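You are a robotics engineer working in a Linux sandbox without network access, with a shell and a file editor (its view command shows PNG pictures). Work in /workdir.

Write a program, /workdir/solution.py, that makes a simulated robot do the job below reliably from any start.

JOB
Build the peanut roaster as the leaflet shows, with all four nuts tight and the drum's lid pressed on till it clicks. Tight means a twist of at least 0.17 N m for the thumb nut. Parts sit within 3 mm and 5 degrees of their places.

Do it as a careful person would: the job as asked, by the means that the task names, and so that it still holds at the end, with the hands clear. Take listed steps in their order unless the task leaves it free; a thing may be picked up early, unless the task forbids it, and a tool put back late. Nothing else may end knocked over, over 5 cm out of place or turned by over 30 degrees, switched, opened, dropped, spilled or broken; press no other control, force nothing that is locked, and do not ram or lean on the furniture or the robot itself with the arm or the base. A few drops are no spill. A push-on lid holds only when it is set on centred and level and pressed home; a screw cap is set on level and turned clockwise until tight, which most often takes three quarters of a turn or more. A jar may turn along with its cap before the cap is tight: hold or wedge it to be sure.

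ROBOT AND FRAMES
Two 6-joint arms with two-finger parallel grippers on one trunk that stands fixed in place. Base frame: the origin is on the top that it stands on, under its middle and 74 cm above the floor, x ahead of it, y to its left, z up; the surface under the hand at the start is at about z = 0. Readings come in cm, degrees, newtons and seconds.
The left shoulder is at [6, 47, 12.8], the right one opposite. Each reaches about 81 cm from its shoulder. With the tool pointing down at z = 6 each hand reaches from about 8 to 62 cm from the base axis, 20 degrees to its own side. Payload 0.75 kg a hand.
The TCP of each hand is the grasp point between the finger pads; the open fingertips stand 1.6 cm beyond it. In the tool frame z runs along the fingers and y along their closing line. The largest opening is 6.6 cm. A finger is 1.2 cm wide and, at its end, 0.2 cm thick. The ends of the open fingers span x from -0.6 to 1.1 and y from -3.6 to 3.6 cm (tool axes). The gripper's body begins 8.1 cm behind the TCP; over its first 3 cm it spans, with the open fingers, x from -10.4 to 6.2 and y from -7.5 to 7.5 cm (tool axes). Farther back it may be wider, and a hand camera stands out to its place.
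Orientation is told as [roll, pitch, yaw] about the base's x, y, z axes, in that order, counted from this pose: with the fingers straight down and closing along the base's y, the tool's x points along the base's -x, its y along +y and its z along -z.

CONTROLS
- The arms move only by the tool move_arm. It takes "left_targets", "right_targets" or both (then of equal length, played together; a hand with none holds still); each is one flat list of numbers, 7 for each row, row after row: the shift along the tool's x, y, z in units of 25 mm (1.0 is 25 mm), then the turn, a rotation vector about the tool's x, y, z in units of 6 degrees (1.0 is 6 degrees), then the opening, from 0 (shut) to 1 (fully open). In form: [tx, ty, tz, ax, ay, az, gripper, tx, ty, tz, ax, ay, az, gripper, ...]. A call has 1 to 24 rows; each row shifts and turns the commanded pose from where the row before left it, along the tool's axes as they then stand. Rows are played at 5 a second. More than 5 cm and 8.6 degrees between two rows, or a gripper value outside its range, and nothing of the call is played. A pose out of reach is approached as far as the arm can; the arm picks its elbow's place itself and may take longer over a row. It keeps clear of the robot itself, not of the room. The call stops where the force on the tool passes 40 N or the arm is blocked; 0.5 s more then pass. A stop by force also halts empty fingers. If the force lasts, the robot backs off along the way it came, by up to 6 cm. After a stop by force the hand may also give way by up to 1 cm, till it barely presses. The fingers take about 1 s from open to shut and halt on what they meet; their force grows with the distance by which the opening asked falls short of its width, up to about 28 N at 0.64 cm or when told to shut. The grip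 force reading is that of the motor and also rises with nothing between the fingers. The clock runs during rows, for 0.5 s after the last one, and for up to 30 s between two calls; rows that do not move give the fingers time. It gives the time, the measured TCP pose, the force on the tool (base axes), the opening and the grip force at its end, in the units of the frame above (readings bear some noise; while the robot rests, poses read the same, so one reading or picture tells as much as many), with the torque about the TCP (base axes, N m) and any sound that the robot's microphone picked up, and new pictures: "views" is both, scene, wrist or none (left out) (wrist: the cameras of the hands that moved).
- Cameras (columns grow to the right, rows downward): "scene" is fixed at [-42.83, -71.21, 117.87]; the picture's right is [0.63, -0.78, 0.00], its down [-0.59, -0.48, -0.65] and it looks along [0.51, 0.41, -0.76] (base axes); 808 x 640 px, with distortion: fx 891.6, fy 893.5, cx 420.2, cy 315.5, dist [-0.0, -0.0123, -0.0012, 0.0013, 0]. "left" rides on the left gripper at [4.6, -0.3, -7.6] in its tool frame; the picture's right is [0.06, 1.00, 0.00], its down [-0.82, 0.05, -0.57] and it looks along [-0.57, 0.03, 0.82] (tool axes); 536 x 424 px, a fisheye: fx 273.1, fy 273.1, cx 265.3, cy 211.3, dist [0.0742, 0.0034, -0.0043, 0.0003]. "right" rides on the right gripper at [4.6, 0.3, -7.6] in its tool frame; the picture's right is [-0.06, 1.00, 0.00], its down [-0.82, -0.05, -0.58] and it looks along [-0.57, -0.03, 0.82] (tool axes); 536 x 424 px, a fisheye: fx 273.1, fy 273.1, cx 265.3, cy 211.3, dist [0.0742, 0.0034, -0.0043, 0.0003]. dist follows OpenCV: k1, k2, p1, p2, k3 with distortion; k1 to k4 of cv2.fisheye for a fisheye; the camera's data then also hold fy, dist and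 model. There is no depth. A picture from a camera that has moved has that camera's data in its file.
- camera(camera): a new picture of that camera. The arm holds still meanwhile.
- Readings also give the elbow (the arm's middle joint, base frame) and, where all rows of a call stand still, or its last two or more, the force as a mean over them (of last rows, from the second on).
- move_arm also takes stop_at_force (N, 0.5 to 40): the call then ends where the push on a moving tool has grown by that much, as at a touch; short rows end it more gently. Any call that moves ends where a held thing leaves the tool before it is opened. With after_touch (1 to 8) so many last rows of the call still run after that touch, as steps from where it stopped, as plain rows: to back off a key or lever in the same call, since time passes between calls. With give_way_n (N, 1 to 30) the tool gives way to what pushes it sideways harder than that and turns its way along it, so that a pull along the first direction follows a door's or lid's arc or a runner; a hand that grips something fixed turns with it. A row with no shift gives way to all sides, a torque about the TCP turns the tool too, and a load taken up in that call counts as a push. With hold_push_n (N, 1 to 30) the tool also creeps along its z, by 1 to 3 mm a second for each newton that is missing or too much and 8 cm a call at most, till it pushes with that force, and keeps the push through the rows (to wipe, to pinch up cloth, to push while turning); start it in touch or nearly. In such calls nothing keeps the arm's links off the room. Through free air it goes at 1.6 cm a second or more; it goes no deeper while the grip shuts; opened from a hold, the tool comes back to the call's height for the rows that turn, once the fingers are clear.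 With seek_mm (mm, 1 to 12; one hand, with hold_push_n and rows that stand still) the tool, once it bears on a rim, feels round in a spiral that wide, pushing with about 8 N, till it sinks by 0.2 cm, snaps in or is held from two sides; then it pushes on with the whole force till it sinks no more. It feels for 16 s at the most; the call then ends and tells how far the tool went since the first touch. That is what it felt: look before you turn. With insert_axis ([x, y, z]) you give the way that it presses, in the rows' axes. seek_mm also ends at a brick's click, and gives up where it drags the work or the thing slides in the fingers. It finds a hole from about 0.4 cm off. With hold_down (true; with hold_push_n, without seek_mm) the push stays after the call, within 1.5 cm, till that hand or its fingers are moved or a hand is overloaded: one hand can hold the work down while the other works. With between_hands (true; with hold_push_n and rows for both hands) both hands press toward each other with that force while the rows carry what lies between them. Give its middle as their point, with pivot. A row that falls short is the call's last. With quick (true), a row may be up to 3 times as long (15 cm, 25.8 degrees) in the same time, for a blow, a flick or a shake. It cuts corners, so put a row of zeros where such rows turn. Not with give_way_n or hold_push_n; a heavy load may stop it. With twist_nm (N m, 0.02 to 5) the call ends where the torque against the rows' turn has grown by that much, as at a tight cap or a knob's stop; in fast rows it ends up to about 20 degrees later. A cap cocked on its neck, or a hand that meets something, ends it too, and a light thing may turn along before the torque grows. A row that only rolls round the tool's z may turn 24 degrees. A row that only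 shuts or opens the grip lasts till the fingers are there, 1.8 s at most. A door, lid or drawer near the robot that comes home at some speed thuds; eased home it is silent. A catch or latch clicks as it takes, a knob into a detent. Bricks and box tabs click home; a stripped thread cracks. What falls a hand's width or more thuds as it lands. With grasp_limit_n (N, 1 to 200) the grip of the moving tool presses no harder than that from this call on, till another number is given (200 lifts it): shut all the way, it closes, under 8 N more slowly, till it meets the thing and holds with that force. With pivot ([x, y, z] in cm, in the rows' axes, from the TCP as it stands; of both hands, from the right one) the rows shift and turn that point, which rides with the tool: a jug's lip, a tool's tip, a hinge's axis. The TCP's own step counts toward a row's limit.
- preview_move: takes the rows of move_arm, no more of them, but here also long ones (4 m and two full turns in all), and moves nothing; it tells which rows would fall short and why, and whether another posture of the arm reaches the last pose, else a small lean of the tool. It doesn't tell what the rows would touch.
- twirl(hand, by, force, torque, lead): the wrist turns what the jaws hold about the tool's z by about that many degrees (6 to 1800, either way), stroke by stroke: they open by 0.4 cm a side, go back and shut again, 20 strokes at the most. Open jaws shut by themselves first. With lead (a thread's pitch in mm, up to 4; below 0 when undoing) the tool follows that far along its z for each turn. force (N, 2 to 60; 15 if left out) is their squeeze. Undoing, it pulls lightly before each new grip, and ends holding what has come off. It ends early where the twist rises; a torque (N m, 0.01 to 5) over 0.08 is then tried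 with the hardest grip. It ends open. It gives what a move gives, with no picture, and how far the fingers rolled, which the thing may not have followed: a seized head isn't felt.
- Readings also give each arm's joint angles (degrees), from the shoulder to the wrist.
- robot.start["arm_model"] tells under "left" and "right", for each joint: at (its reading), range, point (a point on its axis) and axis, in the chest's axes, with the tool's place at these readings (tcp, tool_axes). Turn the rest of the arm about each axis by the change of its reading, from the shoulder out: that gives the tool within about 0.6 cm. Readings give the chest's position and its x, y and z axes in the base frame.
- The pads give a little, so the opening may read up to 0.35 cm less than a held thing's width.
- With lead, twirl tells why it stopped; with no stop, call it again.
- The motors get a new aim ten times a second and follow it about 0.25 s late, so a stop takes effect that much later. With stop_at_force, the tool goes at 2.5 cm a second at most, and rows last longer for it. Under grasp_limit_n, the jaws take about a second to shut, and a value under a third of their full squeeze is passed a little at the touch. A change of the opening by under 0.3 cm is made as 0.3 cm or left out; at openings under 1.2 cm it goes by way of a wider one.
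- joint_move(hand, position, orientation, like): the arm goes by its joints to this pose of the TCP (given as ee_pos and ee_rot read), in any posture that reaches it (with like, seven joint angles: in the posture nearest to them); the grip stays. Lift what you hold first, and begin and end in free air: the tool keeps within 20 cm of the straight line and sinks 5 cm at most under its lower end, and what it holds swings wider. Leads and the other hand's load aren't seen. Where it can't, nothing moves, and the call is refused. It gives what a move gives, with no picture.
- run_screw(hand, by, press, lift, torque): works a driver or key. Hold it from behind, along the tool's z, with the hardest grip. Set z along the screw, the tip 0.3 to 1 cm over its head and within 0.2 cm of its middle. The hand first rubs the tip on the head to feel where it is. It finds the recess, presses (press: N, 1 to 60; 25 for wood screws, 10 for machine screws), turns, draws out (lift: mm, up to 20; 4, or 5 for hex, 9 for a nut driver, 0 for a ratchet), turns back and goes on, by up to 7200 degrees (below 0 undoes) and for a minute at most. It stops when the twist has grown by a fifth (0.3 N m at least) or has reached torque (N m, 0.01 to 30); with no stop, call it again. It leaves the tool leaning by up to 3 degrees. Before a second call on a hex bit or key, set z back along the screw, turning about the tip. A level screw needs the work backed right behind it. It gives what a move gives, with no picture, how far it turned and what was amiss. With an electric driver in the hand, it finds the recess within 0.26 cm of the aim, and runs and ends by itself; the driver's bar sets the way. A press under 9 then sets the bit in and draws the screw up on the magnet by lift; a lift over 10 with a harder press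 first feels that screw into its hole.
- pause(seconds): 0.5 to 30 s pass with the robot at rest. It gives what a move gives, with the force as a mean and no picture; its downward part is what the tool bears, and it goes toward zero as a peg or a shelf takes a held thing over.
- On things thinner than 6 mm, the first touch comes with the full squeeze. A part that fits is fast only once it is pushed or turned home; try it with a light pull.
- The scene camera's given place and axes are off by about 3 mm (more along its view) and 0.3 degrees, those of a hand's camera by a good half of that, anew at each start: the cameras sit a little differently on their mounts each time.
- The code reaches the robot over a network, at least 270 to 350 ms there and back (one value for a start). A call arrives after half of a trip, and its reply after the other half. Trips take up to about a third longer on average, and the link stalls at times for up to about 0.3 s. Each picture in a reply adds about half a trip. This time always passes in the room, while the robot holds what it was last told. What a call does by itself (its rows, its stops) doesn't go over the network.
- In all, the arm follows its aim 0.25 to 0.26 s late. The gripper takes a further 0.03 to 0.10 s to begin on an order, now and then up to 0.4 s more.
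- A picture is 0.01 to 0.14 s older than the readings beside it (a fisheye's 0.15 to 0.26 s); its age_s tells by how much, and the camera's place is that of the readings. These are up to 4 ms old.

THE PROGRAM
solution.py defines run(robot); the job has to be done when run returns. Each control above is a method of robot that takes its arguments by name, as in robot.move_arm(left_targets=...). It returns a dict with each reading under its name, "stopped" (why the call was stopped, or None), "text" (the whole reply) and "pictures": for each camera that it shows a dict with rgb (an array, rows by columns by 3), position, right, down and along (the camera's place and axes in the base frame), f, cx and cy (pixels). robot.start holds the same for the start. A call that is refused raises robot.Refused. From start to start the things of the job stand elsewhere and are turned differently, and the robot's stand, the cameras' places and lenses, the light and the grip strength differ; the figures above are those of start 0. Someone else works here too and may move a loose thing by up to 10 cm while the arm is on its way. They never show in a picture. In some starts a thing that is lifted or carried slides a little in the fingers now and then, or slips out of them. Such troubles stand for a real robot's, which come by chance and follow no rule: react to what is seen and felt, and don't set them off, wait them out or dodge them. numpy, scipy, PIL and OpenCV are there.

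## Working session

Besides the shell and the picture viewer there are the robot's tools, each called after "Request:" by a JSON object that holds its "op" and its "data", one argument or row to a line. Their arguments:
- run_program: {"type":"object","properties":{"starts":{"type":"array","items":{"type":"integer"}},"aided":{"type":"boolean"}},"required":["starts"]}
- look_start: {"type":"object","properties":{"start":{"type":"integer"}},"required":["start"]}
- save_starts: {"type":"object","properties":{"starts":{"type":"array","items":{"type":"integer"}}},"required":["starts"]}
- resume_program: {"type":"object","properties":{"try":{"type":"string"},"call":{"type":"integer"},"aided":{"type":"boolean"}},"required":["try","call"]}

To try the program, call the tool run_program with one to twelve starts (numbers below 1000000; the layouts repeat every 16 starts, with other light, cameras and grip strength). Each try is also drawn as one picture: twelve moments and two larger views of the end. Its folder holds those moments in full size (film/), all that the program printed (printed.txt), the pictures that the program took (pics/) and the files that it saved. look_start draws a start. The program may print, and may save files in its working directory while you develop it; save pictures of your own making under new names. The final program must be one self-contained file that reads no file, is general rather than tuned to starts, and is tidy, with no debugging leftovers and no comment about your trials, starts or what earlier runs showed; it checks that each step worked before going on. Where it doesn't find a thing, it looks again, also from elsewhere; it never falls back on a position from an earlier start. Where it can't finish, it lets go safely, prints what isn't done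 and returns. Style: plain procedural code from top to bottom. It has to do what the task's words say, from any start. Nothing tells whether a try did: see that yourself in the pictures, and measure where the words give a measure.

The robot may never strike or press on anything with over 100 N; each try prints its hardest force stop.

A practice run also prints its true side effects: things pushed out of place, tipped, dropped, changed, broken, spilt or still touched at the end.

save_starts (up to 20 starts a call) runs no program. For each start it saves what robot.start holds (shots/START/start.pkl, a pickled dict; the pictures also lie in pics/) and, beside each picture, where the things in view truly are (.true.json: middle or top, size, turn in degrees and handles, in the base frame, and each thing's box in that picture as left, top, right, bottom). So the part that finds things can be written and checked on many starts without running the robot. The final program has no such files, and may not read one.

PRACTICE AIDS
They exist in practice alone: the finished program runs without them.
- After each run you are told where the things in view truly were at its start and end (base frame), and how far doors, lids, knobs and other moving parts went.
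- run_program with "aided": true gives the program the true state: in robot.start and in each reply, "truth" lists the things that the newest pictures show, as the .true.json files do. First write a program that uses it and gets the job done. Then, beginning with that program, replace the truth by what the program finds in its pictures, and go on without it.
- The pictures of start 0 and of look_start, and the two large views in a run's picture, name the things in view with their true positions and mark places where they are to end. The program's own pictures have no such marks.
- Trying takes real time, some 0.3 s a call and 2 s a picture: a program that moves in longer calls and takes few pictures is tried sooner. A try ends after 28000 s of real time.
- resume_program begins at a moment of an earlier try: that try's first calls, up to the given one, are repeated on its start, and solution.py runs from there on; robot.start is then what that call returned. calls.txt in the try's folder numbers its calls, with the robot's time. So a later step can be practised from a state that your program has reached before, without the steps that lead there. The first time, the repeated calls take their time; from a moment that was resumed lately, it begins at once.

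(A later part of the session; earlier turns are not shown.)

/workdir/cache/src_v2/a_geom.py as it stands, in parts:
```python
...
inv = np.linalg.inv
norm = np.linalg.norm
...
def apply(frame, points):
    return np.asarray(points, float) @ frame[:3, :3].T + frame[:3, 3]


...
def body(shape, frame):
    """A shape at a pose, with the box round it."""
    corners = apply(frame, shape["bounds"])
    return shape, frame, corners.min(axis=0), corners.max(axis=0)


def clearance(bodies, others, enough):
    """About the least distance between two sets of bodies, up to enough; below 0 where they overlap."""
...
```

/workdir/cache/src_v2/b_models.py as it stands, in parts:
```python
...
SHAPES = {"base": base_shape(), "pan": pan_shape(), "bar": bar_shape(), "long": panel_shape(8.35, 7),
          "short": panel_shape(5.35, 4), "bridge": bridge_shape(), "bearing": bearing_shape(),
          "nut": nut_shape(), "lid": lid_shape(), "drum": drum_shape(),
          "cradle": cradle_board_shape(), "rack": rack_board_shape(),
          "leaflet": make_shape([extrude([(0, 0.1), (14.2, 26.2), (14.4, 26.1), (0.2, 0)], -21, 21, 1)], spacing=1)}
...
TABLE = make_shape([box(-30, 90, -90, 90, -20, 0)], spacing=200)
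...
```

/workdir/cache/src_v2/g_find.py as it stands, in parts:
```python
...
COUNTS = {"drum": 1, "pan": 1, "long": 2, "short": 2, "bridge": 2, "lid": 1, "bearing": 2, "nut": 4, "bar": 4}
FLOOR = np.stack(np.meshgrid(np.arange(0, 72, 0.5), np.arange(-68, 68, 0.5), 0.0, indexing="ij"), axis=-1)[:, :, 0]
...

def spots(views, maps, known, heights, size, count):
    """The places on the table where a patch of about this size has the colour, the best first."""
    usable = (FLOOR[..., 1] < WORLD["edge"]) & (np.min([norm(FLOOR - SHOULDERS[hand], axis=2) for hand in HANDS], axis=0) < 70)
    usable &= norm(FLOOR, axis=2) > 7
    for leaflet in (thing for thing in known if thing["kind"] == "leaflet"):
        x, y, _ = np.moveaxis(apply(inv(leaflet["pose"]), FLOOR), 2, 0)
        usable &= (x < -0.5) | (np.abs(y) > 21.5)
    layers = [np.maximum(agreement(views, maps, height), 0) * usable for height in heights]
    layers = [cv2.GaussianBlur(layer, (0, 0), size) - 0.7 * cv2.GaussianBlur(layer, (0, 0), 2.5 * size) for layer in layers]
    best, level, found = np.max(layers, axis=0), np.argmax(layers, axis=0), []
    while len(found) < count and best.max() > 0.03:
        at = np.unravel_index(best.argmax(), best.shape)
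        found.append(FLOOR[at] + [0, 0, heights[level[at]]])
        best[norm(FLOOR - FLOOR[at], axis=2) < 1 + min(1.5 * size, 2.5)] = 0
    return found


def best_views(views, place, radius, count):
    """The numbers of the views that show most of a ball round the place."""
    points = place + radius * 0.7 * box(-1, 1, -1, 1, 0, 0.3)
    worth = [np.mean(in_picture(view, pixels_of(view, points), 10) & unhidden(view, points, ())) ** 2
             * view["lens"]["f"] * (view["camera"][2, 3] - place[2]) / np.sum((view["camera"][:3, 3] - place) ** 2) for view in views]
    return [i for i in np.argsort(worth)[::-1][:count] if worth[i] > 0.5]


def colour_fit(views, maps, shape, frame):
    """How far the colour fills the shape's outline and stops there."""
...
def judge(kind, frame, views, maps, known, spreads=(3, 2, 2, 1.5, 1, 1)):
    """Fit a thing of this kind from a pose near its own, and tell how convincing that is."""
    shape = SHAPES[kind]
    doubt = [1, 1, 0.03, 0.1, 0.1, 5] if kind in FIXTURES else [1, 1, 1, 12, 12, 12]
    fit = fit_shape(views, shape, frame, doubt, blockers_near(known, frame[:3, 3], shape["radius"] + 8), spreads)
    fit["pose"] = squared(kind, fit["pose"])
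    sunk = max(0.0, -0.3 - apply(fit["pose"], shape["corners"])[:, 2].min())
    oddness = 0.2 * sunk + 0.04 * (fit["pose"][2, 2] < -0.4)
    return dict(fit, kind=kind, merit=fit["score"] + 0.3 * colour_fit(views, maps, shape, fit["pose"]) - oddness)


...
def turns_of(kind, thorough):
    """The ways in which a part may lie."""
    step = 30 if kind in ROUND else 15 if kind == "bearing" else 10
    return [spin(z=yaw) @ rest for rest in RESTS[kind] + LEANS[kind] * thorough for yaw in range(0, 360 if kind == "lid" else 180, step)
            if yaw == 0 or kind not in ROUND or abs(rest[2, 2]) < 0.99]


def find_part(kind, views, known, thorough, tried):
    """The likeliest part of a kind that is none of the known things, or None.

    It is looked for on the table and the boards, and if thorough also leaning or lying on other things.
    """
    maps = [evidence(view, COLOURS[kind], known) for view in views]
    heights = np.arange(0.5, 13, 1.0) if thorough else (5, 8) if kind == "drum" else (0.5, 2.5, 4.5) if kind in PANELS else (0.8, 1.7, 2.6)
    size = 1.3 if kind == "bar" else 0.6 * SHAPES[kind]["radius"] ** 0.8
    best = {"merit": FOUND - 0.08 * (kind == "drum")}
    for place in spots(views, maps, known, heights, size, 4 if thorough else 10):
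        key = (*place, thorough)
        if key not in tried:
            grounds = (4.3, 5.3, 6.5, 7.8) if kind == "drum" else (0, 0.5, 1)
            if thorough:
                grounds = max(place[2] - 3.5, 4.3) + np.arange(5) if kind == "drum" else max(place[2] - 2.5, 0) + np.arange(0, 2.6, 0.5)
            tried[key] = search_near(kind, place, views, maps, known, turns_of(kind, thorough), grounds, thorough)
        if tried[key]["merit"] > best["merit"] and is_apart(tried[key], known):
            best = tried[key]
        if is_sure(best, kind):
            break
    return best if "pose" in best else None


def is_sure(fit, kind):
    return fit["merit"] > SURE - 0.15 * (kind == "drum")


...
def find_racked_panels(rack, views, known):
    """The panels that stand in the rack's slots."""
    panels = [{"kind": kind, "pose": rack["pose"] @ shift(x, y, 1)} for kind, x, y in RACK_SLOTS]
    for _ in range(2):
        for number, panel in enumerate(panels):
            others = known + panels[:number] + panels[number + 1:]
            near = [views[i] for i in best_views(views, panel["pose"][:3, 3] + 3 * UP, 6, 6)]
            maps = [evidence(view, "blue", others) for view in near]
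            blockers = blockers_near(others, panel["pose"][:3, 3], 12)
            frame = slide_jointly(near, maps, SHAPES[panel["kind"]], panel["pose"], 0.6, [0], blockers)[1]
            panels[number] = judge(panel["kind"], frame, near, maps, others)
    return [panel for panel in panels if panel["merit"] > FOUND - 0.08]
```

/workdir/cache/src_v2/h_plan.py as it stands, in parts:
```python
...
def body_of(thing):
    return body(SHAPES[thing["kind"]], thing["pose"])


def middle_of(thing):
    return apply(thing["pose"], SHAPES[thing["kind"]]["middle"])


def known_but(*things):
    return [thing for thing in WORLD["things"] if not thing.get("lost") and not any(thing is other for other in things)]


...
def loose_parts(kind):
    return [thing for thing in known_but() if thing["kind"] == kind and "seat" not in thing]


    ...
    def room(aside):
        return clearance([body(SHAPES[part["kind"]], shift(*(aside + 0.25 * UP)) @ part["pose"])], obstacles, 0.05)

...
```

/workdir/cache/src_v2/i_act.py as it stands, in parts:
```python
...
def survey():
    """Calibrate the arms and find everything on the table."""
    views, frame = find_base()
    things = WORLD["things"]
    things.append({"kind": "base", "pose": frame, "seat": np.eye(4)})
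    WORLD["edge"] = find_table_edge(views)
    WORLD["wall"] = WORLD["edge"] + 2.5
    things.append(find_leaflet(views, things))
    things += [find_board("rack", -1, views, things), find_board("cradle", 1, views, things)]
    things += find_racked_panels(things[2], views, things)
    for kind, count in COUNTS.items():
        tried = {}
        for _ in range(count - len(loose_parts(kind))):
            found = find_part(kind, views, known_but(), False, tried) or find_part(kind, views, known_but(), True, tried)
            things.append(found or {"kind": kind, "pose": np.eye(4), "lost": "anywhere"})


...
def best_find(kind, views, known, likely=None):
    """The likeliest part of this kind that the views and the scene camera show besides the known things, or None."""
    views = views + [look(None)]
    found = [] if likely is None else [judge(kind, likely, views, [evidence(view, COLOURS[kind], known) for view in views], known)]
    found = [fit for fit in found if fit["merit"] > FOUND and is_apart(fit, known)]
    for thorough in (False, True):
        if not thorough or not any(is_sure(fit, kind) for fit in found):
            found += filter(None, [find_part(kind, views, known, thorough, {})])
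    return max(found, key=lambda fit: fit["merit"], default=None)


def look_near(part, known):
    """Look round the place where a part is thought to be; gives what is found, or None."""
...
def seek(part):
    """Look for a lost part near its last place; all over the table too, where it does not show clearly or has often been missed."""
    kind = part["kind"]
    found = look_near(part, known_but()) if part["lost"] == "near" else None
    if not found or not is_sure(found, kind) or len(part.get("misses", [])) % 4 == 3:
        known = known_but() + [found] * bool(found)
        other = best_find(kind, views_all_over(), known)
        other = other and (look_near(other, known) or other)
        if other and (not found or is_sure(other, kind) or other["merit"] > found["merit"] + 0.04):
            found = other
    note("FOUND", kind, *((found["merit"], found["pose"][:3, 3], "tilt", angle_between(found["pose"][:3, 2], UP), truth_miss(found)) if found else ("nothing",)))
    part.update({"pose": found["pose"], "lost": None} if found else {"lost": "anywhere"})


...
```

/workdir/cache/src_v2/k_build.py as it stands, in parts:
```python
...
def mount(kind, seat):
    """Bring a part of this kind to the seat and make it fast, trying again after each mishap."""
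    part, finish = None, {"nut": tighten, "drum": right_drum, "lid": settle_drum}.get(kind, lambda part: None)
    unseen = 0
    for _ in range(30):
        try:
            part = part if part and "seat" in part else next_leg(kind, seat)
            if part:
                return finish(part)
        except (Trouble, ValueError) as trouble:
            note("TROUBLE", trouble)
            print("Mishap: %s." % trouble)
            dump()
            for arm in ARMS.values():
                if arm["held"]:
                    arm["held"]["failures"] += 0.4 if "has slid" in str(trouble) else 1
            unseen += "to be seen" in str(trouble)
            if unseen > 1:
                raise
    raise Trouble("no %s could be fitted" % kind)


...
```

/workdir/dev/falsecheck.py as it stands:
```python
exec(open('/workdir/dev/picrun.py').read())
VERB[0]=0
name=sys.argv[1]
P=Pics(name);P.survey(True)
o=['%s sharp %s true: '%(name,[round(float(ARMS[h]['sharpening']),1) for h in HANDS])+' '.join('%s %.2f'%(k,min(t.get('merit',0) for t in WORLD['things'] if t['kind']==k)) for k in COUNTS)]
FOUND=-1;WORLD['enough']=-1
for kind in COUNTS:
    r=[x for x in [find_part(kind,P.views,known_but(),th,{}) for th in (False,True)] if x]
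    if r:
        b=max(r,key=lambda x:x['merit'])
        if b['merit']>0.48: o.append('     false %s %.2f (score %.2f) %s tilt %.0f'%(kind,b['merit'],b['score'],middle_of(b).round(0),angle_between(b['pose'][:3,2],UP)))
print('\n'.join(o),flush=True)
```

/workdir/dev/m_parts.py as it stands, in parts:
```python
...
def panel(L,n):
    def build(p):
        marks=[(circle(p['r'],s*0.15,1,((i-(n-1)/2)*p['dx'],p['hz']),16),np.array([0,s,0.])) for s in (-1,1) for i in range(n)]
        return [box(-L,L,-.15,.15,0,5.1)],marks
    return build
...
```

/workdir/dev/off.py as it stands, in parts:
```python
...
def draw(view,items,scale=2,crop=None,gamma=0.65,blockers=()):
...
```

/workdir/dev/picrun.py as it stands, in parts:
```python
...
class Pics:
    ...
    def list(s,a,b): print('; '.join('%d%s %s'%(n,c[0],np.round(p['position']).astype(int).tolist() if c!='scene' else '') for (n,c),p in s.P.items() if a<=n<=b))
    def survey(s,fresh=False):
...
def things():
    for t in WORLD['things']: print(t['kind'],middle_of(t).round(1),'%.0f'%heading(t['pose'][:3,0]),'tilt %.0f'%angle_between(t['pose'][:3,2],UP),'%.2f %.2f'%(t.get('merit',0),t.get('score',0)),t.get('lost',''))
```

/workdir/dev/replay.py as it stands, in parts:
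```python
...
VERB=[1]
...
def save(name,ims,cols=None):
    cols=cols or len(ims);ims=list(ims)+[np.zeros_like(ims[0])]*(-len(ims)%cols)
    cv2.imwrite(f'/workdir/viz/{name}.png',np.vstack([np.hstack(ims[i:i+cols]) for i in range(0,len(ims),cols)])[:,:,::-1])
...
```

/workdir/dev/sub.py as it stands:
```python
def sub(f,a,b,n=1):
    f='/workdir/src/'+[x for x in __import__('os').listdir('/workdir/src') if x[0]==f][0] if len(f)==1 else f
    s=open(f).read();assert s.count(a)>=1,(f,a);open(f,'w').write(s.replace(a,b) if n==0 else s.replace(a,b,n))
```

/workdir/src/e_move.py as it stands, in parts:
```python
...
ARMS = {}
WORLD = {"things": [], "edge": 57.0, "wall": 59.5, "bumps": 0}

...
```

```bash
cd /workdir && cat src/j_fit.py; cat runs/032_start74/printed.txt runs/032_start76/printed.txt runs/032_start79/printed.txt
```

```text
# ---------------------------------------------------------------- feeling parts into their seats
# The big joints stick by several millimetres. So the shoulder alone bears down while the wrist alone searches.

BEAR = 0.45
SHOULDER = np.array([0, 1.0, 0, 0, 0, 0])
HALF_SPANS = {"bar": 4.25, "long": 8.35, "short": 5.35, "bridge": POST_Y}


def offset(hand, target):
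    """How the held part lies from the target, by the arm's readings."""
    carried_along()
    return miss_from(target, ARMS[hand]["held"]["part"]["pose"])


def tool_for(hand, frame):
    return frame @ inv(ARMS[hand]["held"]["grip"])


def joint_effects(hand, target, grip):
    """How a degree of each joint shifts and turns what is held in this grip, in the target's axes."""
    nudged = read_joints(hand) + np.vstack([np.zeros(6), 0.1 * np.eye(6)])
    steps = [miss_from(target, true_tool(ARMS[hand]["errors"], hand, q) @ grip) for q in nudged]
    return 10 * (np.array(steps[1:]) - steps[0]).T


def take_up_slack(hand):
    """Note how far each joint's aim has to lead for it to turn one way or the other; the shoulder has just been lowered."""
    arm, q = ARMS[hand], read_joints(hand)
    arm["usual lead"] = np.array([0.1 * way - droop(hand, q, way * np.ones(6)) for way in (-1, 1)])
    arm["lead"] = arm["usual lead"].copy()
    arm["lead"][1, 1] = np.clip(arm["aim"][1] - q[1] + 0.05, arm["lead"][1, 1] - 0.8, arm["lead"][1, 1] + 0.8)


def slide(hand, target, spot, height):
    """Bear down toward this height over the target, and slide the part to the spot: along, across and turned."""
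    arm, q, now = ARMS[hand], read_joints(hand), offset(hand, target)
    effects, turn = joint_effects(hand, target, arm["held"]["grip"]), np.zeros(6)
    if spot is not None:
        turn[3:] = np.clip(np.linalg.solve(effects[[0, 1, 5], 3:], spot - now[[0, 1, 5]]), -3, 3)
    way = np.sign(turn) * (np.abs(turn) > 0.04)
    sides = (way > 0).astype(int), np.arange(6)
    aim = np.where(way != 0, q + turn + arm["lead"][sides], arm["aim"])
    aim[1] = q[1] + arm["lead"][1, 1] + (height - now[2] - effects[2] @ turn) / effects[2, 1]
    drive({hand: [aim]}, 0.13 if spot is not None else 0.2)
    check_grip(hand)
    after = read_joints(hand)
    lead = arm["aim"] - after + 0.15 * way * ((after - q) * way < 0.04)
    usual = arm["usual lead"][sides]
    arm["lead"][sides] = np.where(way != 0, np.clip(lead, usual - 1.2, usual + 1.2), arm["lead"][sides])
    note("  slide", spot, height, "->", offset(hand, target), "F", force_now(hand), "aim-q", arm["aim"] - after, "dq", after - q, tru(hand))
    return offset(hand, target)[2]


def touch_down(hand, target, entry):
    """Lower the part till it bears on the rim of its seat or sinks in; gives its height."""
    take_up_slack(hand)
    height = slide(hand, target, None, entry - BEAR)
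    for _ in range(4):
        if height < entry + 0.12 or height > entry + 0.8 and force_now(hand)[2] > 18:
            break
        ARMS[hand]["lead"][1, 1] += 0.15
        before, height = height, slide(hand, target, None, entry - BEAR)
        if before - 0.04 < height < entry + 0.4:
            ARMS[hand]["lead"][1, 1] -= 0.15
            break
    return height


def has_sunk(hand, target, top):
    """Whether the part has sunk from this height on the rim; a short part has to show it by going on."""
    kind, height = ARMS[hand]["held"]["part"]["kind"], offset(hand, target)[2]
    enough = max(ENTRY[kind] - 0.38, 0.14)
    return height < enough or height < top - 0.17 and (kind in HALF_SPANS or slide(hand, target, None, height - 0.65) < enough)


def search(hand, target, top):
    """Sweep the part to and fro on the rim, which it meets at the height top; tells whether it sank."""
    side, harder = 1 if offset(hand, target)[1] > 0 else -1, 0.06 if ARMS[hand]["held"]["part"]["kind"] in PANELS else 0.1
    for number, along in enumerate((0, 0.1, -0.1, 0.03, 0.2, -0.2)):
        for across in (0.25 * side, -0.25 * side):
            slide(hand, target, np.array([along, across, 0]), top - BEAR - harder * number)
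            if norm(offset(hand, target)[:2]) > 1.0:
                return False
            if has_sunk(hand, target, top):
                return True
        side = -side
    return False


def work_onto_stud(hand, seat, watched):
    """Nudge a nut that bears on its stud till the tip is in its hole, looking each time; gives the target, or None."""
    for number in range(8):
        target = observe(hand, seat, watched)
        miss = offset(hand, target)
        if norm(miss[:2]) < 0.2 and miss[2] < ENTRY["nut"] - 0.2:
            return target
        if norm(miss[:2]) > 0.5:
            break
        spot = np.r_[-0.05 * unit(miss[:2]), miss[5]] if norm(miss[:2]) > 0.08 or number % 2 else None
        slide(hand, target, spot, ENTRY["nut"] - BEAR - 0.07 * number)
    return None


def ends_of(hand, target):
    """Where the two lower ends of a held long part lie from the target."""
    part = ARMS[hand]["held"]["part"]
    half = HALF_SPANS[part["kind"]]
    return apply(inv(target) @ part["pose"], [[half, 0, 0], [-half, 0, 0]])


def swing_in(hand, target, depths, number):
    """With one end in its seat, push toward it and swing the other over its own; sweep a part that lies level."""
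    low = np.sign(depths[0] - depths[1]) * (np.ptp(depths) > 0.25 and depths.max() > 0.15)
    half, height = HALF_SPANS[ARMS[hand]["held"]["part"]["kind"]], offset(hand, target)[2]
    along, bear = (0.17 * low, 0.3) if low else ((0, 0.12, -0.12)[number % 3], 0.55)
    for across in np.array([1, -1, 1]) * (0.13 if low else 0.18):
        slide(hand, target, np.array([along, across, -low * np.degrees(across / half)]), height - bear - 0.12 * number)


def ease_tilt(hand, target, depths):
    """Raise the end of a panel that has sunk so deep that the other cannot enter."""
    kind, low = ARMS[hand]["held"]["part"]["kind"], np.sign(depths[0] - depths[1])
    frame = target @ shift(0.1 * low, 0, ENTRY[kind] - 0.25) @ spin(y=low * np.degrees(0.35 / HALF_SPANS[kind]))
    move(hand, [joints_to(hand, tool_for(hand, frame))], 0.3)
    check_grip(hand)
    note("  eased", offset(hand, target), tru(hand))


def work_ends_in(hand, seat, watched):
    """Work a long part that has begun to sink till both its ends are in, looking each time; gives the target, or None."""
    kind = ARMS[hand]["held"]["part"]["kind"]
    for number in range(7):
        target = observe(hand, seat, watched)
        ends = ends_of(hand, target)
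        depths, astray = ENTRY[kind] - ends[:, 2], np.abs(offset(hand, target)[:2]).max()
        note("ENDS", ENTRY[kind] - depths)
        if np.any((depths > 0.3) & (np.abs(ends[:, 1]) > 0.6)):
            break
        if depths.min() > (0.45 if kind in PANELS else 0.2) and astray < 0.4:
            return target
        if astray > (0.45 if depths.max() > 0.6 else 0.9) or number == 6:
            break
        if np.ptp(depths) > 1.05 and depths.min() < 0.25 and kind in PANELS:
            ease_tilt(hand, target, depths)
        swing_in(hand, target, depths, number)
    return None


def push_home(hand, target):
    """Take a part that has entered down to its seat; tells whether it got there, or a panel so near that it slides in by itself."""
    kind, height = ARMS[hand]["held"]["part"]["kind"], offset(hand, target)[2]
    if kind in PANELS:
        move(hand, [joints_to(hand, tool_for(hand, shift(z=height - 0.3) @ target))], 0.3)
    for _ in range(7):
        goal = max(height - 1.6, -0.4)
        move(hand, line(hand, tool_now(hand), tool_for(hand, shift(z=goal) @ target)), 0.5)
        check_grip(hand)
        before, height = height, offset(hand, target)[2]
        note("  home", offset(hand, target), force_now(hand), tru(hand))
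        if kind in PANELS and np.abs(ends_of(hand, target)[:, 1]).max() > 0.5:
            return False
        if height < 0.15 or height > before - 0.15:
            break
    return height < (1.5 if kind in PANELS else 0.45 if kind == "nut" else 0.25)


def approach(hand, plan, seat):
    """Bring the held part over its seat, with the other hand watching; gives its target and whether it is watched."""
    part, target = ARMS[hand]["held"]["part"], plan["target"]
    kind = part["kind"]
    clear = ENTRY[kind] + (3.0 if kind in PANELS else 1.4)
    hover = joints_to(hand, tool_for(hand, shift(z=clear) @ target))
    above = lifted(hand, hover, 2.5)
    make_way(hand, [hover, above])
    ways = [hover, above, lifted(hand, hover, 7), joints_to(hand, tool_for(hand, target))]
    watched = post_watcher(hand, part, shift(z=ENTRY[kind] + HOVER) @ target, ways)
    post, grip = read_joints(other_hand(hand)), ARMS[hand]["held"]["grip"]
    travel(hand, above)
    if not watched or np.abs(read_joints(other_hand(hand)) - post).max() > 3:
        watched = post_watcher(hand, part, shift(z=ENTRY[kind] + HOVER) @ target, ways)
    for attempt in range(3):
        move(hand, [lifted(hand, hover, 1.5), hover], 1.0)
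        check_grip(hand)
        learn_lag(hand, 0.6)
        note("q", read_joints(hand))
        target = observe(hand, seat, watched, attempt == 0)
        check_slide(hand, grip)
        hover = joints_to(hand, tool_for(hand, shift(z=clear) @ target))
        miss = offset(hand, target)
        if norm(miss[:2]) < 0.6 and norm(miss[3:]) < 3:
            break
    return target, watched


def feel_in(hand, seat, target, watched):
    """Work the held part from above its seat into it; gives the target, or None where it did not go in."""
    kind = ARMS[hand]["held"]["part"]["kind"]
    entry, start = ENTRY[kind], target @ shift(y=0.5) if kind in PANELS else target
    low = line(hand, tool_now(hand), tool_for(hand, shift(z=entry + 0.6) @ start))[-1]
    move(hand, [lifted(hand, low, 3.4 if kind in PANELS else 2.0), low - SHOULDER, low], 0.6)
    note("  near", offset(hand, target), ARMS[hand]["aim"] - read_joints(hand))
    top = touch_down(hand, target, entry)
    if top > entry + 0.4:
        return None
    if kind == "nut":
        return work_onto_stud(hand, seat, watched)
    if not has_sunk(hand, target, entry - 0.05) and not search(hand, target, top):
        return None
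    return work_ends_in(hand, seat, watched) if kind in HALF_SPANS else target
A nut is down and tight, at 0.40 N m.
A nut is down and tight, at 0.33 N m.
A nut is down and tight, at 0.40 N m.
A nut is down and tight, at 0.35 N m.
Mishap: the bearing did not go in.
Mishap: the bearing did not go in.
Mishap: the bearing did not go in.
The lid has clicked home; the drum lies 0.0 mm and 2 degrees from its place.
Mishap: the pan was not where it had been seen.
Mishap: the long did not go in.
Mishap: the long did not go in.
Mishap: the short has slid in the fingers.
Mishap: the short has slid in the fingers.
Mishap: the bridge was not where it had been seen.
Mishap: the nut slipped out.
Mishap: the nut slipped out.
A nut is down and tight, at 0.34 N m.
Mishap: the nut slipped out.
Mishap: the nut did not go in.
A nut is down and tight, at 0.32 N m.
A nut is down and tight, at 0.33 N m.
A nut is down and tight, at 0.33 N m.
Mishap: the bearing did not go in.
The lid has clicked home; the drum lies 0.7 mm and 2 degrees from its place.
Mishap: the short did not go in.
Mishap: the short did not go in.
A nut is down and tight, at 0.40 N m.
A nut is down and tight, at 0.32 N m.
A nut is down and tight, at 0.39 N m.
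A nut is down and tight, at 0.47 N m.
Mishap: the lid has slid in the fingers.
The lid has clicked home; the drum lies 0.4 mm and 1 degrees from its place.
```

```bash
cd /workdir && grep -n "^def clearance" -B22 -A22 src/a_geom.py; sleep 500; tail -n +33 /tmp/false.txt
```

```text
184-    """The shape with only some of its edge samples."""
185-    return dict(shape, **{key: shape[key][keep] for key in ("points", "along", "one", "two", "smooth", "length")})
186-
187-
188-def hidden_by(shape, points, eye, margin):
189-    """Which points the shape, grown by margin, hides from the eye (all in the shape's frame)."""
190-    planes = shape["planes"].astype(np.float32)
191-    start = points.astype(np.float32) @ planes[:, :3].T + (planes[:, 3] - np.float32(margin))
192-    end = (planes[:, :3] @ eye + planes[:, 3] - margin).astype(np.float32)
193-    cross = start / np.where(np.abs(start - end) < 1e-6, np.float32(1e-6), start - end)
194-    enter = np.where(start > 0, np.where(end > 0, np.float32(2), cross), np.float32(0))
195-    leave = np.where((end > 0) & (start <= 0), cross, np.float32(1))
196-    firsts = shape["firsts"]
197-    return (np.maximum.reduceat(enter, firsts, axis=1) < np.minimum.reduceat(leave, firsts, axis=1)).any(axis=1)
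198-
199-
200-def body(shape, frame):
201-    """A shape at a pose, with the box round it."""
202-    corners = apply(frame, shape["bounds"])
203-    return shape, frame, corners.min(axis=0), corners.max(axis=0)
204-
205-
206:def clearance(bodies, others, enough):
207-    """About the least distance between two sets of bodies, up to enough; below 0 where they overlap."""
208-    least, lows, highs = enough, np.array([two[2] for two in others]), np.array([two[3] for two in others])
209-    for one in bodies:
210-        for number in np.nonzero(np.all((one[2] < highs + enough) & (lows < one[3] + enough), axis=1))[0]:
211-            for probe, solid in ((one, others[number]), (others[number], one)):
212-                points = apply(inv(solid[1]) @ probe[1], probe[0]["skin"])
213-                points = points[np.all((points > solid[0]["bounds"][0] - least) & (points < solid[0]["bounds"][-1] + least), axis=1)]
214-                if len(points):
215-                    least = min(least, depth_outside(solid[0], points).min())
216-            if least < 0:
217-                return least
218-    return least
219-
220-
221-def project(lens, points):
222-    """Pixels of points given in the camera's frame."""
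223-    x, y, z = points[..., 0], points[..., 1], points[..., 2]
224-    k = lens["dist"]
225-    if lens["model"] == "fisheye":
226-        radius = np.maximum(np.hypot(x, y), 1e-9)
227-        theta = np.arctan2(radius, z)
228-        t2 = np.minimum(theta * theta, 2.0)
     false bar 0.85 (score 0.58) [  3. -67.   5.] tilt 74
031_start71 sharp [0.0, 0.0] true: drum 0.73 pan 0.91 long 0.69 short 0.76 bridge 0.84 lid 0.89 bearing 0.82 nut 0.88 bar 0.86
     false long 0.50 (score 0.55) [  4. -72.   3.] tilt 6
     false short 0.65 (score 0.55) [  5. -65.   3.] tilt 13
     false bridge 0.78 (score 0.58) [ 12. -68.  12.] tilt 125
     false bar 0.64 (score 0.59) [  4. -28.  10.] tilt 62
031_start72 sharp [0.0, 0.0] true: drum 0.72 pan 0.89 long 0.70 short 0.67 bridge 0.85 lid 0.82 bearing 0.85 nut 0.81 bar 0.84
     false pan 0.50 (score 0.30) [ 71. -42.  10.] tilt 130
     false long 0.52 (score 0.56) [ 11. -67.   4.] tilt 22
     false short 0.57 (score 0.61) [  7. -62.   2.] tilt 7
     false bridge 0.60 (score 0.44) [ 14. -77.   6.] tilt 45
     false bar 0.78 (score 0.59) [57. 24.  5.] tilt 62
031_start73 sharp [0.0, 0.0] true: drum 0.77 pan 0.94 long 0.73 short 0.79 bridge 0.90 lid 0.83 bearing 0.86 nut 0.92 bar 0.92
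     false long 0.55 (score 0.56) [ 11. -67.   4.] tilt 21
     false short 0.59 (score 0.64) [  6. -62.   2.] tilt 7
     false bridge 0.59 (score 0.42) [ 17. -76.   7.] tilt 44
     false bar 0.61 (score 0.51) [58. 24.  8.] tilt 62
032_start74 sharp [0.2, 0.8] true: drum 0.70 pan 0.89 long 0.60 short 0.60 bridge 0.85 lid 0.74 bearing 0.72 nut 0.69 bar 0.86
     false long 0.57 (score 0.63) [  6. -62.   2.] tilt 6
     false bridge 0.61 (score 0.43) [ 16. -77.   6.] tilt 44
     false bar 0.59 (score 0.42) [ -6. -40.   5.] tilt 18
032_start75 sharp [0.0, 0.1] true: drum 0.74 pan 0.91 long 0.72 short 0.74 bridge 0.83 lid 0.88 bearing 0.76 nut 0.76 bar 0.83
     false long 0.51 (score 0.48) [ 11. -69.   2.] tilt 46
     false short 0.61 (score 0.65) [  6. -63.   2.] tilt 6
     false bridge 0.63 (score 0.44) [ 16. -80.   7.] tilt 48
     false bar 0.57 (score 0.43) [-8. 43.  1.] tilt 40
032_start76 sharp [0.0, 0.6] true: drum 0.72 pan 0.93 long 0.67 short 0.63 bridge 0.87 lid 0.82 bearing 0.84 nut 0.88 bar 0.89
     false long 0.55 (score 0.68) [ 15. -70.  14.] tilt 63
     false short 0.78 (score 0.79) [36. -8.  1.] tilt 75
     false bar 0.60 (score 0.47) [ 40. -21.   1.] tilt 5
032_start77 sharp [0.6, 0.0] true: drum 0.63 pan 0.91 long 0.58 short 0.63 bridge 0.89 lid 0.80 bearing 0.73 nut 0.85 bar 0.84
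     false pan 0.49 (score 0.25) [ 75. -56.   5.] tilt 167
     false short 0.56 (score 0.51) [ 16. -63.   6.] tilt 65
     false bar 0.63 (score 0.44) [-8. 42.  1.] tilt 54
032_start78 sharp [0.7, 1.2] true: drum 0.66 pan 0.88 long 0.58 short 0.64 bridge 0.89 lid 0.78 bearing 0.75 nut 0.81 bar 0.84
     false pan 0.73 (score 0.55) [ -5. -30.   7.] tilt 22
     false bridge 0.64 (score 0.52) [ 20. -73.  10.] tilt 107
     false bar 0.67 (score 0.51) [59. 24.  8.] tilt 113
032_start79 sharp [0.0, 0.0] true: drum 0.73 pan 0.92 long 0.69 short 0.67 bridge 0.88 lid 0.00 bearing 0.80 nut 0.92 bar 0.88
     false long 0.55 (score 0.56) [ 10. -67.   4.] tilt 22
     false short 0.75 (score 0.76) [35. -8.  1.] tilt 77
     false bridge 0.65 (score 0.66) [ 17. -71.  12.] tilt 127
     false lid 0.76 (score 0.55) [21. 44.  2.] tilt 26
     false bearing 0.51 (score 0.29) [21. 44.  1.] tilt 85
     false nut 0.58 (score 0.34) [22. 43.  1.] tilt 64
     false bar 0.57 (score 0.44) [-2. 42.  7.] tilt 15
```

```bash
cd /workdir && cat > /tmp/a.py <<'E'
exec(open('/workdir/dev/picrun.py').read())
A={}
for f in sorted(glob.glob('/tmp/sv_03?_start??.pkl')):
    w,_,_=pickle.load(open(f,'rb'));WORLD.update(w)
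    for t in known_but()[4:]:
        sup=[body_of(o) for o in known_but(t) if o['kind']!='leaflet']+[body(TABLE,np.eye(4))]
        fix=[body_of(o) for o in known_but(t) if o['kind'] in('base','rack','cradle')]+[body(TABLE,np.eye(4))]
        A.setdefault(t['kind'],[]).append([*middle_of(t),t['merit'],(t['merit']-t['score'])/0.3,clearance([body_of(t)],sup,5),clearance([body_of(t)],fix,5)])
for k,a in A.items():
    a=np.array(a);print(k.ljust(8),len(a),'min',a.min(0),'max',a.max(0),'cf',np.sort(a[:,4])[:6])
E
python /tmp/a.py
```

```text
long     36 min [ 40.59 -26.54   3.51   0.58   0.18  -0.14  -0.14] max [ 42.46 -16.83   3.75   0.86   0.89   0.03   0.03] cf [0.18 0.19 0.2  0.22 0.28 0.34]
short    36 min [ 40.2  -34.11   3.58   0.6    0.18  -0.04  -0.04] max [ 43.45 -24.53   3.77   0.83   0.78   0.05   0.05] cf [0.18 0.22 0.24 0.27 0.29 0.3 ]
drum     18 min [45.28 26.63  4.18  0.63  0.61 -0.04 -0.04] max [58.34 43.17  7.74  0.77  0.86  0.15  0.15] cf [0.61 0.63 0.65 0.67 0.69 0.69]
pan      18 min [26.44 36.64  1.02  0.87  0.98 -0.09 -0.09] max [35.91 53.5   2.02  0.96  1.2   0.09  0.09] cf [0.98 1.05 1.07 1.08 1.09 1.09]
bridge   36 min [ 24.69 -59.96   0.98   0.83   0.92  -0.05  -0.05] max [ 58.9  -30.59   4.23   0.95   1.17   0.19   0.19] cf [0.92 0.92 0.96 0.97 1.01 1.02]
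lid      17 min [15.06  0.2   1.3   0.74  0.63 -0.05 -0.05] max [47.17 36.58  2.35  0.9   0.91  0.06  0.06] cf [0.63 0.65 0.65 0.68 0.7  0.7 ]
bearing  36 min [15.55  3.42  1.13  0.72  0.56 -0.22 -0.22] max [49.47 53.04  2.45  0.88  1.05  0.11  0.11] cf [0.56 0.58 0.58 0.59 0.61 0.62]
nut      72 min [14.32 -4.21  0.63  0.69  0.38 -0.2  -0.2 ] max [49.58 53.85  1.8   1.    1.18  0.08  0.08] cf [0.38 0.48 0.52 0.58 0.58 0.61]
bar      72 min [ 14.95 -49.21   0.38   0.64   0.45  -0.18  -0.18] max [61.72 19.24  3.47  1.02  1.08  0.9   0.9 ] cf [0.45 0.6  0.6  0.63 0.65 0.67]
```

```bash
cd /workdir && grep -n "leaflet" -A3 src/b_models.py | head -20; cat > /tmp/a.py <<'E'
exec(open('/workdir/dev/picrun.py').read())
VERB[0]=0
P=Pics(sys.argv[1]);P.survey()
FOUND=0.5
tr={}
b=find_part(sys.argv[2],P.views,known_but(),True,tr)
L=WORLD['things'][1]['pose']
for k,f in tr.items():
    if 'pose' in f: print(apply(inv(L),np.array(k[:3])),'->',apply(inv(L),middle_of(f)),middle_of(f),'axis',f['pose'][:3,0],'%.2f %.2f'%(f['merit'],f['score']))
vs=[P.views[i] for i in best_views(P.views,middle_of(b),5,6)]
save('ph',[draw(v,[(SHAPES[b['kind']],b['pose'])]) for v in vs],3)
E
grep -n "def draw" -A8 dev/off.py; python /tmp/a.py 031_start72 bar
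```

```text
89:          "leaflet": make_shape([extrude([(0, 0.1), (14.2, 26.2), (14.4, 26.1), (0.2, 0)], -21, 21, 1)], spacing=1)}
90-CRANK = with_edges(SHAPES["drum"], SHAPES["drum"]["points"][:, 0] > 11)
91-
92-
13:def draw(view,items,scale=2,crop=None,gamma=0.65,blockers=()):
14-    im=(255*(view['lens']['rgb']/255.)**gamma).astype(np.uint8)
15-    im=cv2.resize(im,None,fx=scale,fy=scale,interpolation=cv2.INTER_CUBIC)
16-    allp=[]
17-    for shape,T,col in items:
18-        idx=visible_edges(view,shape,T,blockers)
19-        px=pixels_of(view,apply(T,shape['points'][idx]));allp.append(px)
20-        for p in (px+0.5)*scale-0.5: cv2.circle(im,(int(round(p[0]*16)),int(round(p[1]*16))),10,col,-1,cv2.LINE_AA,4)
21-    if crop=='auto':
[ 7.92 22.93  6.4 ] -> [ 3.71 21.04  4.88] [56.8  24.09  4.98] axis [0.5  0.   0.87] 0.78 0.59Traceback (most recent call last):
  File "/tmp/a.py", line 11, in <module>
    save('ph',[draw(v,[(SHAPES[b['kind']],b['pose'])]) for v in vs],3)
               ~~~~^^^^^^^^^^^^^^^^^^^^^^^^^^^^^^^^^^^
  File "<string>", line 5, in draw
ValueError: not enough values to unpack (expected 3, got 2)
```

```bash
cd /workdir && python - <<'E'
exec(open('dev/sub.py').read())
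sub('g','''def spots(views, maps, known, heights, size, count):
''','''def behind_leaflet(points, known):
    behind = np.zeros(points.shape[:-1], bool)
    for leaflet in (thing for thing in known if thing["kind"] == "leaflet"):
        x, y, z = np.moveaxis(apply(inv(leaflet["pose"]), points), -1, 0)
        behind |= (x > 0.6 * z - 0.5) & (np.abs(y) < 22)
    return behind


def spots(views, maps, known, heights, size, count):
''')
sub('g','''    usable &= norm(FLOOR, axis=2) > 7
    for leaflet in (thing for thing in known if thing["kind"] == "leaflet"):
        x, y, _ = np.moveaxis(apply(inv(leaflet["pose"]), FLOOR), 2, 0)
        usable &= (x < -0.5) | (np.abs(y) > 21.5)
''','''    usable &= (norm(FLOOR, axis=2) > 7) & ~behind_leaflet(FLOOR, known)
''')
sub('g','''    oddness = 0.2 * sunk + 0.04 * (fit["pose"][2, 2] < -0.4)
    return dict(fit, kind=kind, merit=fit["score"] + 0.3 * colour_fit(views, maps, shape, fit["pose"]) - oddness)
''','''    coloured = colour_fit(views, maps, shape, fit["pose"])
    oddness = 0.2 * sunk + 0.04 * (fit["pose"][2, 2] < -0.4) + 0.8 * max(0.15 - coloured, 0)
    return dict(fit, kind=kind, merit=fit["score"] + 0.3 * coloured - oddness)


def unlikeliness(part, known):
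    """What speaks against a part at this pose: that it floats, or lies behind the leaflet or far out among other things of the room."""
    supports = [body(TABLE, np.eye(4))] + [body_of(thing) for thing in known if thing["kind"] != "leaflet"]
    gap, middle = clearance([body_of(part)], supports, 6), middle_of(part)
    beyond = norm(middle[:2] - np.clip(middle[:2], [10, -58], [62, 58]))
    return 0.06 * max(gap - 1, 0) + min(0.025 * beyond, 0.2) + 0.3 * behind_leaflet(middle, known)
''')
sub('g','''    best = {"merit": FOUND - 0.08 * (kind == "drum")}
''','''    best = {"merit": FOUND - WORLD["lenience"] - 0.08 * (kind == "drum")}
''')
sub('g','''turns_of(kind, thorough), grounds, thorough)
''','''turns_of(kind, thorough), grounds, thorough)
            tried[key]["merit"] -= unlikeliness(tried[key], known) if "pose" in tried[key] else 0
''')
sub('g','if panel["merit"] > FOUND - 0.08]','if panel["merit"] > FOUND - 0.18]')
sub('e','"bumps": 0}','"bumps": 0, "lenience": 0.0}')
sub('f','''    for kind, count in COUNTS.items():
        tried = {}
        for _ in range(count - len(loose_parts(kind))):
            found = find_part(kind, views, known_but(), False, tried) or find_part(kind, views, known_but(), True, tried)
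            things.append(found or {"kind": kind, "pose": np.eye(4), "lost": "anywhere"})
''','''    for kind, count in 2 * list(COUNTS.items()):
        tried = {}
        for _ in range(count - len(loose_parts(kind))):
            things += filter(None, [find_part(kind, views, known_but(), False, tried) or find_part(kind, views, known_but(), True, tried)])
    for kind, count in COUNTS.items():
        things += [{"kind": kind, "pose": np.eye(4), "lost": "anywhere"} for _ in range(count - len(loose_parts(kind)))]
''')
sub('i','if fit["merit"] > FOUND and is_apart','if fit["merit"] > FOUND - WORLD["lenience"] and is_apart')
sub('i','''        other = other and (look_near(other, known) or other)
        if other and (not found or is_sure(other, kind) or other["merit"] > found["merit"] + 0.04):
            found = other
''','''        closer = other and look_near(other, known)
        if closer and (not found or is_sure(closer, kind) or closer["merit"] > found["merit"] + 0.04):
            found = closer
        found = found or other
''')
sub('k','''    for _ in range(30):
        try:
''','''    for _ in range(30):
        WORLD["lenience"] = 0.06 * unseen
        try:
''')
sub('k','if unseen > 1:','if unseen > 2:')
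E
grep -n "def loose_parts" -A3 src/*.py; grep -n "def apply" -A4 src/a_geom.py
sed -i "s/b\['merit'\]>0.48/b['merit']>0.44/" dev/falsecheck.py
export OMP_NUM_THREADS=1 OPENBLAS_NUM_THREADS=1
(ls runs | grep '^03[12]_' | xargs -P2 -L1 python dev/falsecheck.py > /tmp/false2.txt 2>&1 &) ; sleep 570; cat /tmp/false2.txt
```

```text
src/h_plan.py:420:def loose_parts(kind):
src/h_plan.py-421-    return [thing for thing in known_but() if thing["kind"] == kind and "seat" not in thing]
src/h_plan.py-422-
src/h_plan.py-423-
53:def apply(frame, points):
54-    return np.asarray(points, float) @ frame[:3, :3].T + frame[:3, 3]
55-
56-
57-def unit(vectors):
031_start64 sharp [0.8, 0.0] true: drum 0.70 pan 0.90 long 0.75 short 0.76 bridge 0.92 lid 0.79 bearing 0.82 nut 0.83 bar 0.80
     false bar 0.47 (score 0.63) [72. 23.  4.] tilt 22
031_start65 sharp [0.0, 0.0] true: drum 0.65 pan 0.90 long 0.61 short 0.70 bridge 0.92 lid 0.79 bearing 0.72 nut 0.86 bar 0.95
     false short 0.49 (score 0.51) [  4. -70.   3.] tilt 14
     false bar 0.59 (score 0.44) [ 41. -21.   2.] tilt 5
031_start66 sharp [0.4, 0.0] true: drum 0.68 pan 0.87 long 0.75 short 0.69 bridge 0.90 lid 0.83 bearing 0.73 nut 0.82 bar 0.91
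     false bar 0.52 (score 0.33) [ 42. -17.   3.] tilt 3
031_start67 sharp [0.0, 0.1] true: drum 0.72 pan 0.96 long 0.72 short 0.75 bridge 0.88 lid 0.79 bearing 0.81 nut 0.87 bar 0.00
     false bar 0.50 (score 0.42) [ 43. -33.   2.] tilt 82
031_start68 sharp [0.1, 0.0] true: drum 0.70 pan 0.92 long 0.68 short 0.69 bridge 0.86 lid 0.79 bearing 0.80 nut 0.86 bar 0.87
     false bar 0.57 (score 0.50) [ 43. -22.   1.] tilt 2
031_start69 sharp [0.0, 0.0] true: drum 0.66 pan 0.87 long 0.67 short 0.75 bridge 0.91 lid 0.80 bearing 0.73 nut 0.87 bar 0.90
     false bar 0.53 (score 0.38) [ 41. -21.   3.] tilt 5
031_start70 sharp [0.0, 0.0] true: drum 0.72 pan 0.88 long 0.72 short 0.76 bridge 0.89 lid 0.80 bearing 0.73 nut 0.78 bar 0.84
     false bar 0.60 (score 0.43) [ 45. -18.   2.] tilt 6Traceback (most recent call last):
  File "<stdin>", line 42, in <module>
  File "<string>", line 3, in sub
AssertionError: ('/workdir/src/f_survey.py', '    for kind, count in COUNTS.items():\n        tried = {}\n        for _ in range(count - len(loose_parts(kind))):\n            found = find_part(kind, views, known_but(), False, tried) or find_part(kind, views, known_but(), True, tried)\n            things.append(found or {"kind": kind, "pose": np.eye(4), "lost": "anywhere"})\n')
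```

```bash
cd /workdir && pkill -f falsecheck; pkill xargs; tail -16 src/f_survey.py | cat -A | cut -c1-160 | tail -8; python - <<'E'
import json,glob
for f in glob.glob('/workdir/shots/67/pics/*.true.json'):
    t=json.load(open(f))
    for x in (t if isinstance(t,list) else t['things']):
        if 'bar' in x['name'] or 'leaf' in x['name']: print(f[-16:],{k:v for k,v in x.items() if k in('name','centre','yaw','tilt','size')})
E
cat runs/031_start67/printed.txt
```

```text
            ARMS[hand]["errors"] = arm_errors(hand, np.zeros(18))$
        return None$
    WORLD["scene"] = scene["camera"]$
    for view in views + [scene]:$
        aim_view(view)$
    for hand in HANDS:$
        learn_table_colour([view for view in views if view["hand"] == hand])$
    return frame$
_scene.true.json {'name': 'grate bar', 'centre': [26.3, -19.4, 0.4], 'size': [10.0, 0.8, 2.0], 'yaw': -178.0, 'tilt': 90}
_scene.true.json {'name': 'grate bar', 'centre': [16.7, -4.8, 1.0], 'size': [10.0, 0.8, 2.0], 'yaw': -130.0, 'tilt': 0}
_scene.true.json {'name': 'grate bar', 'centre': [27.2, -40.2, 2.0], 'size': [10.0, 0.8, 2.0], 'yaw': 125.0, 'tilt': 0}
_scene.true.json {'name': 'grate bar', 'centre': [26.1, -16.0, 1.0], 'size': [10.0, 0.8, 2.0], 'yaw': 1.0, 'tilt': 0}
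_right.true.json {'name': 'grate bar', 'centre': [26.3, -19.4, 0.4], 'size': [10.0, 0.8, 2.0], 'yaw': -178.0, 'tilt': 90}
_right.true.json {'name': 'grate bar', 'centre': [16.7, -4.8, 1.0], 'size': [10.0, 0.8, 2.0], 'yaw': -130.0, 'tilt': 0}
_right.true.json {'name': 'grate bar', 'centre': [27.2, -40.2, 2.0], 'size': [10.0, 0.8, 2.0], 'yaw': 125.0, 'tilt': 0}
_right.true.json {'name': 'grate bar', 'centre': [26.1, -16.0, 1.0], 'size': [10.0, 0.8, 2.0], 'yaw': 1.0, 'tilt': 0}
0_left.true.json {'name': 'grate bar', 'centre': [26.3, -19.4, 0.4], 'size': [10.0, 0.8, 2.0], 'yaw': -178.0, 'tilt': 90}
0_left.true.json {'name': 'grate bar', 'centre': [16.7, -4.8, 1.0], 'size': [10.0, 0.8, 2.0], 'yaw': -130.0, 'tilt': 0}
0_left.true.json {'name': 'grate bar', 'centre': [27.2, -40.2, 2.0], 'size': [10.0, 0.8, 2.0], 'yaw': 125.0, 'tilt': 0}
0_left.true.json {'name': 'grate bar', 'centre': [26.1, -16.0, 1.0], 'size': [10.0, 0.8, 2.0], 'yaw': 1.0, 'tilt': 0}
Mishap: the bar lies where it cannot be taken.
A nut is down and tight, at 0.40 N m.
A nut is down and tight, at 0.42 N m.
Mishap: the left arm did not arrive: stopped in row 11 (left hand): the arm was blocked (upper arm on something outside); the commanded pose is now the measured one.
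A nut is down and tight, at 0.45 N m.
A nut is down and tight, at 0.30 N m.
The lid has clicked home; the drum lies 1.3 mm and 3 degrees from its place.
```

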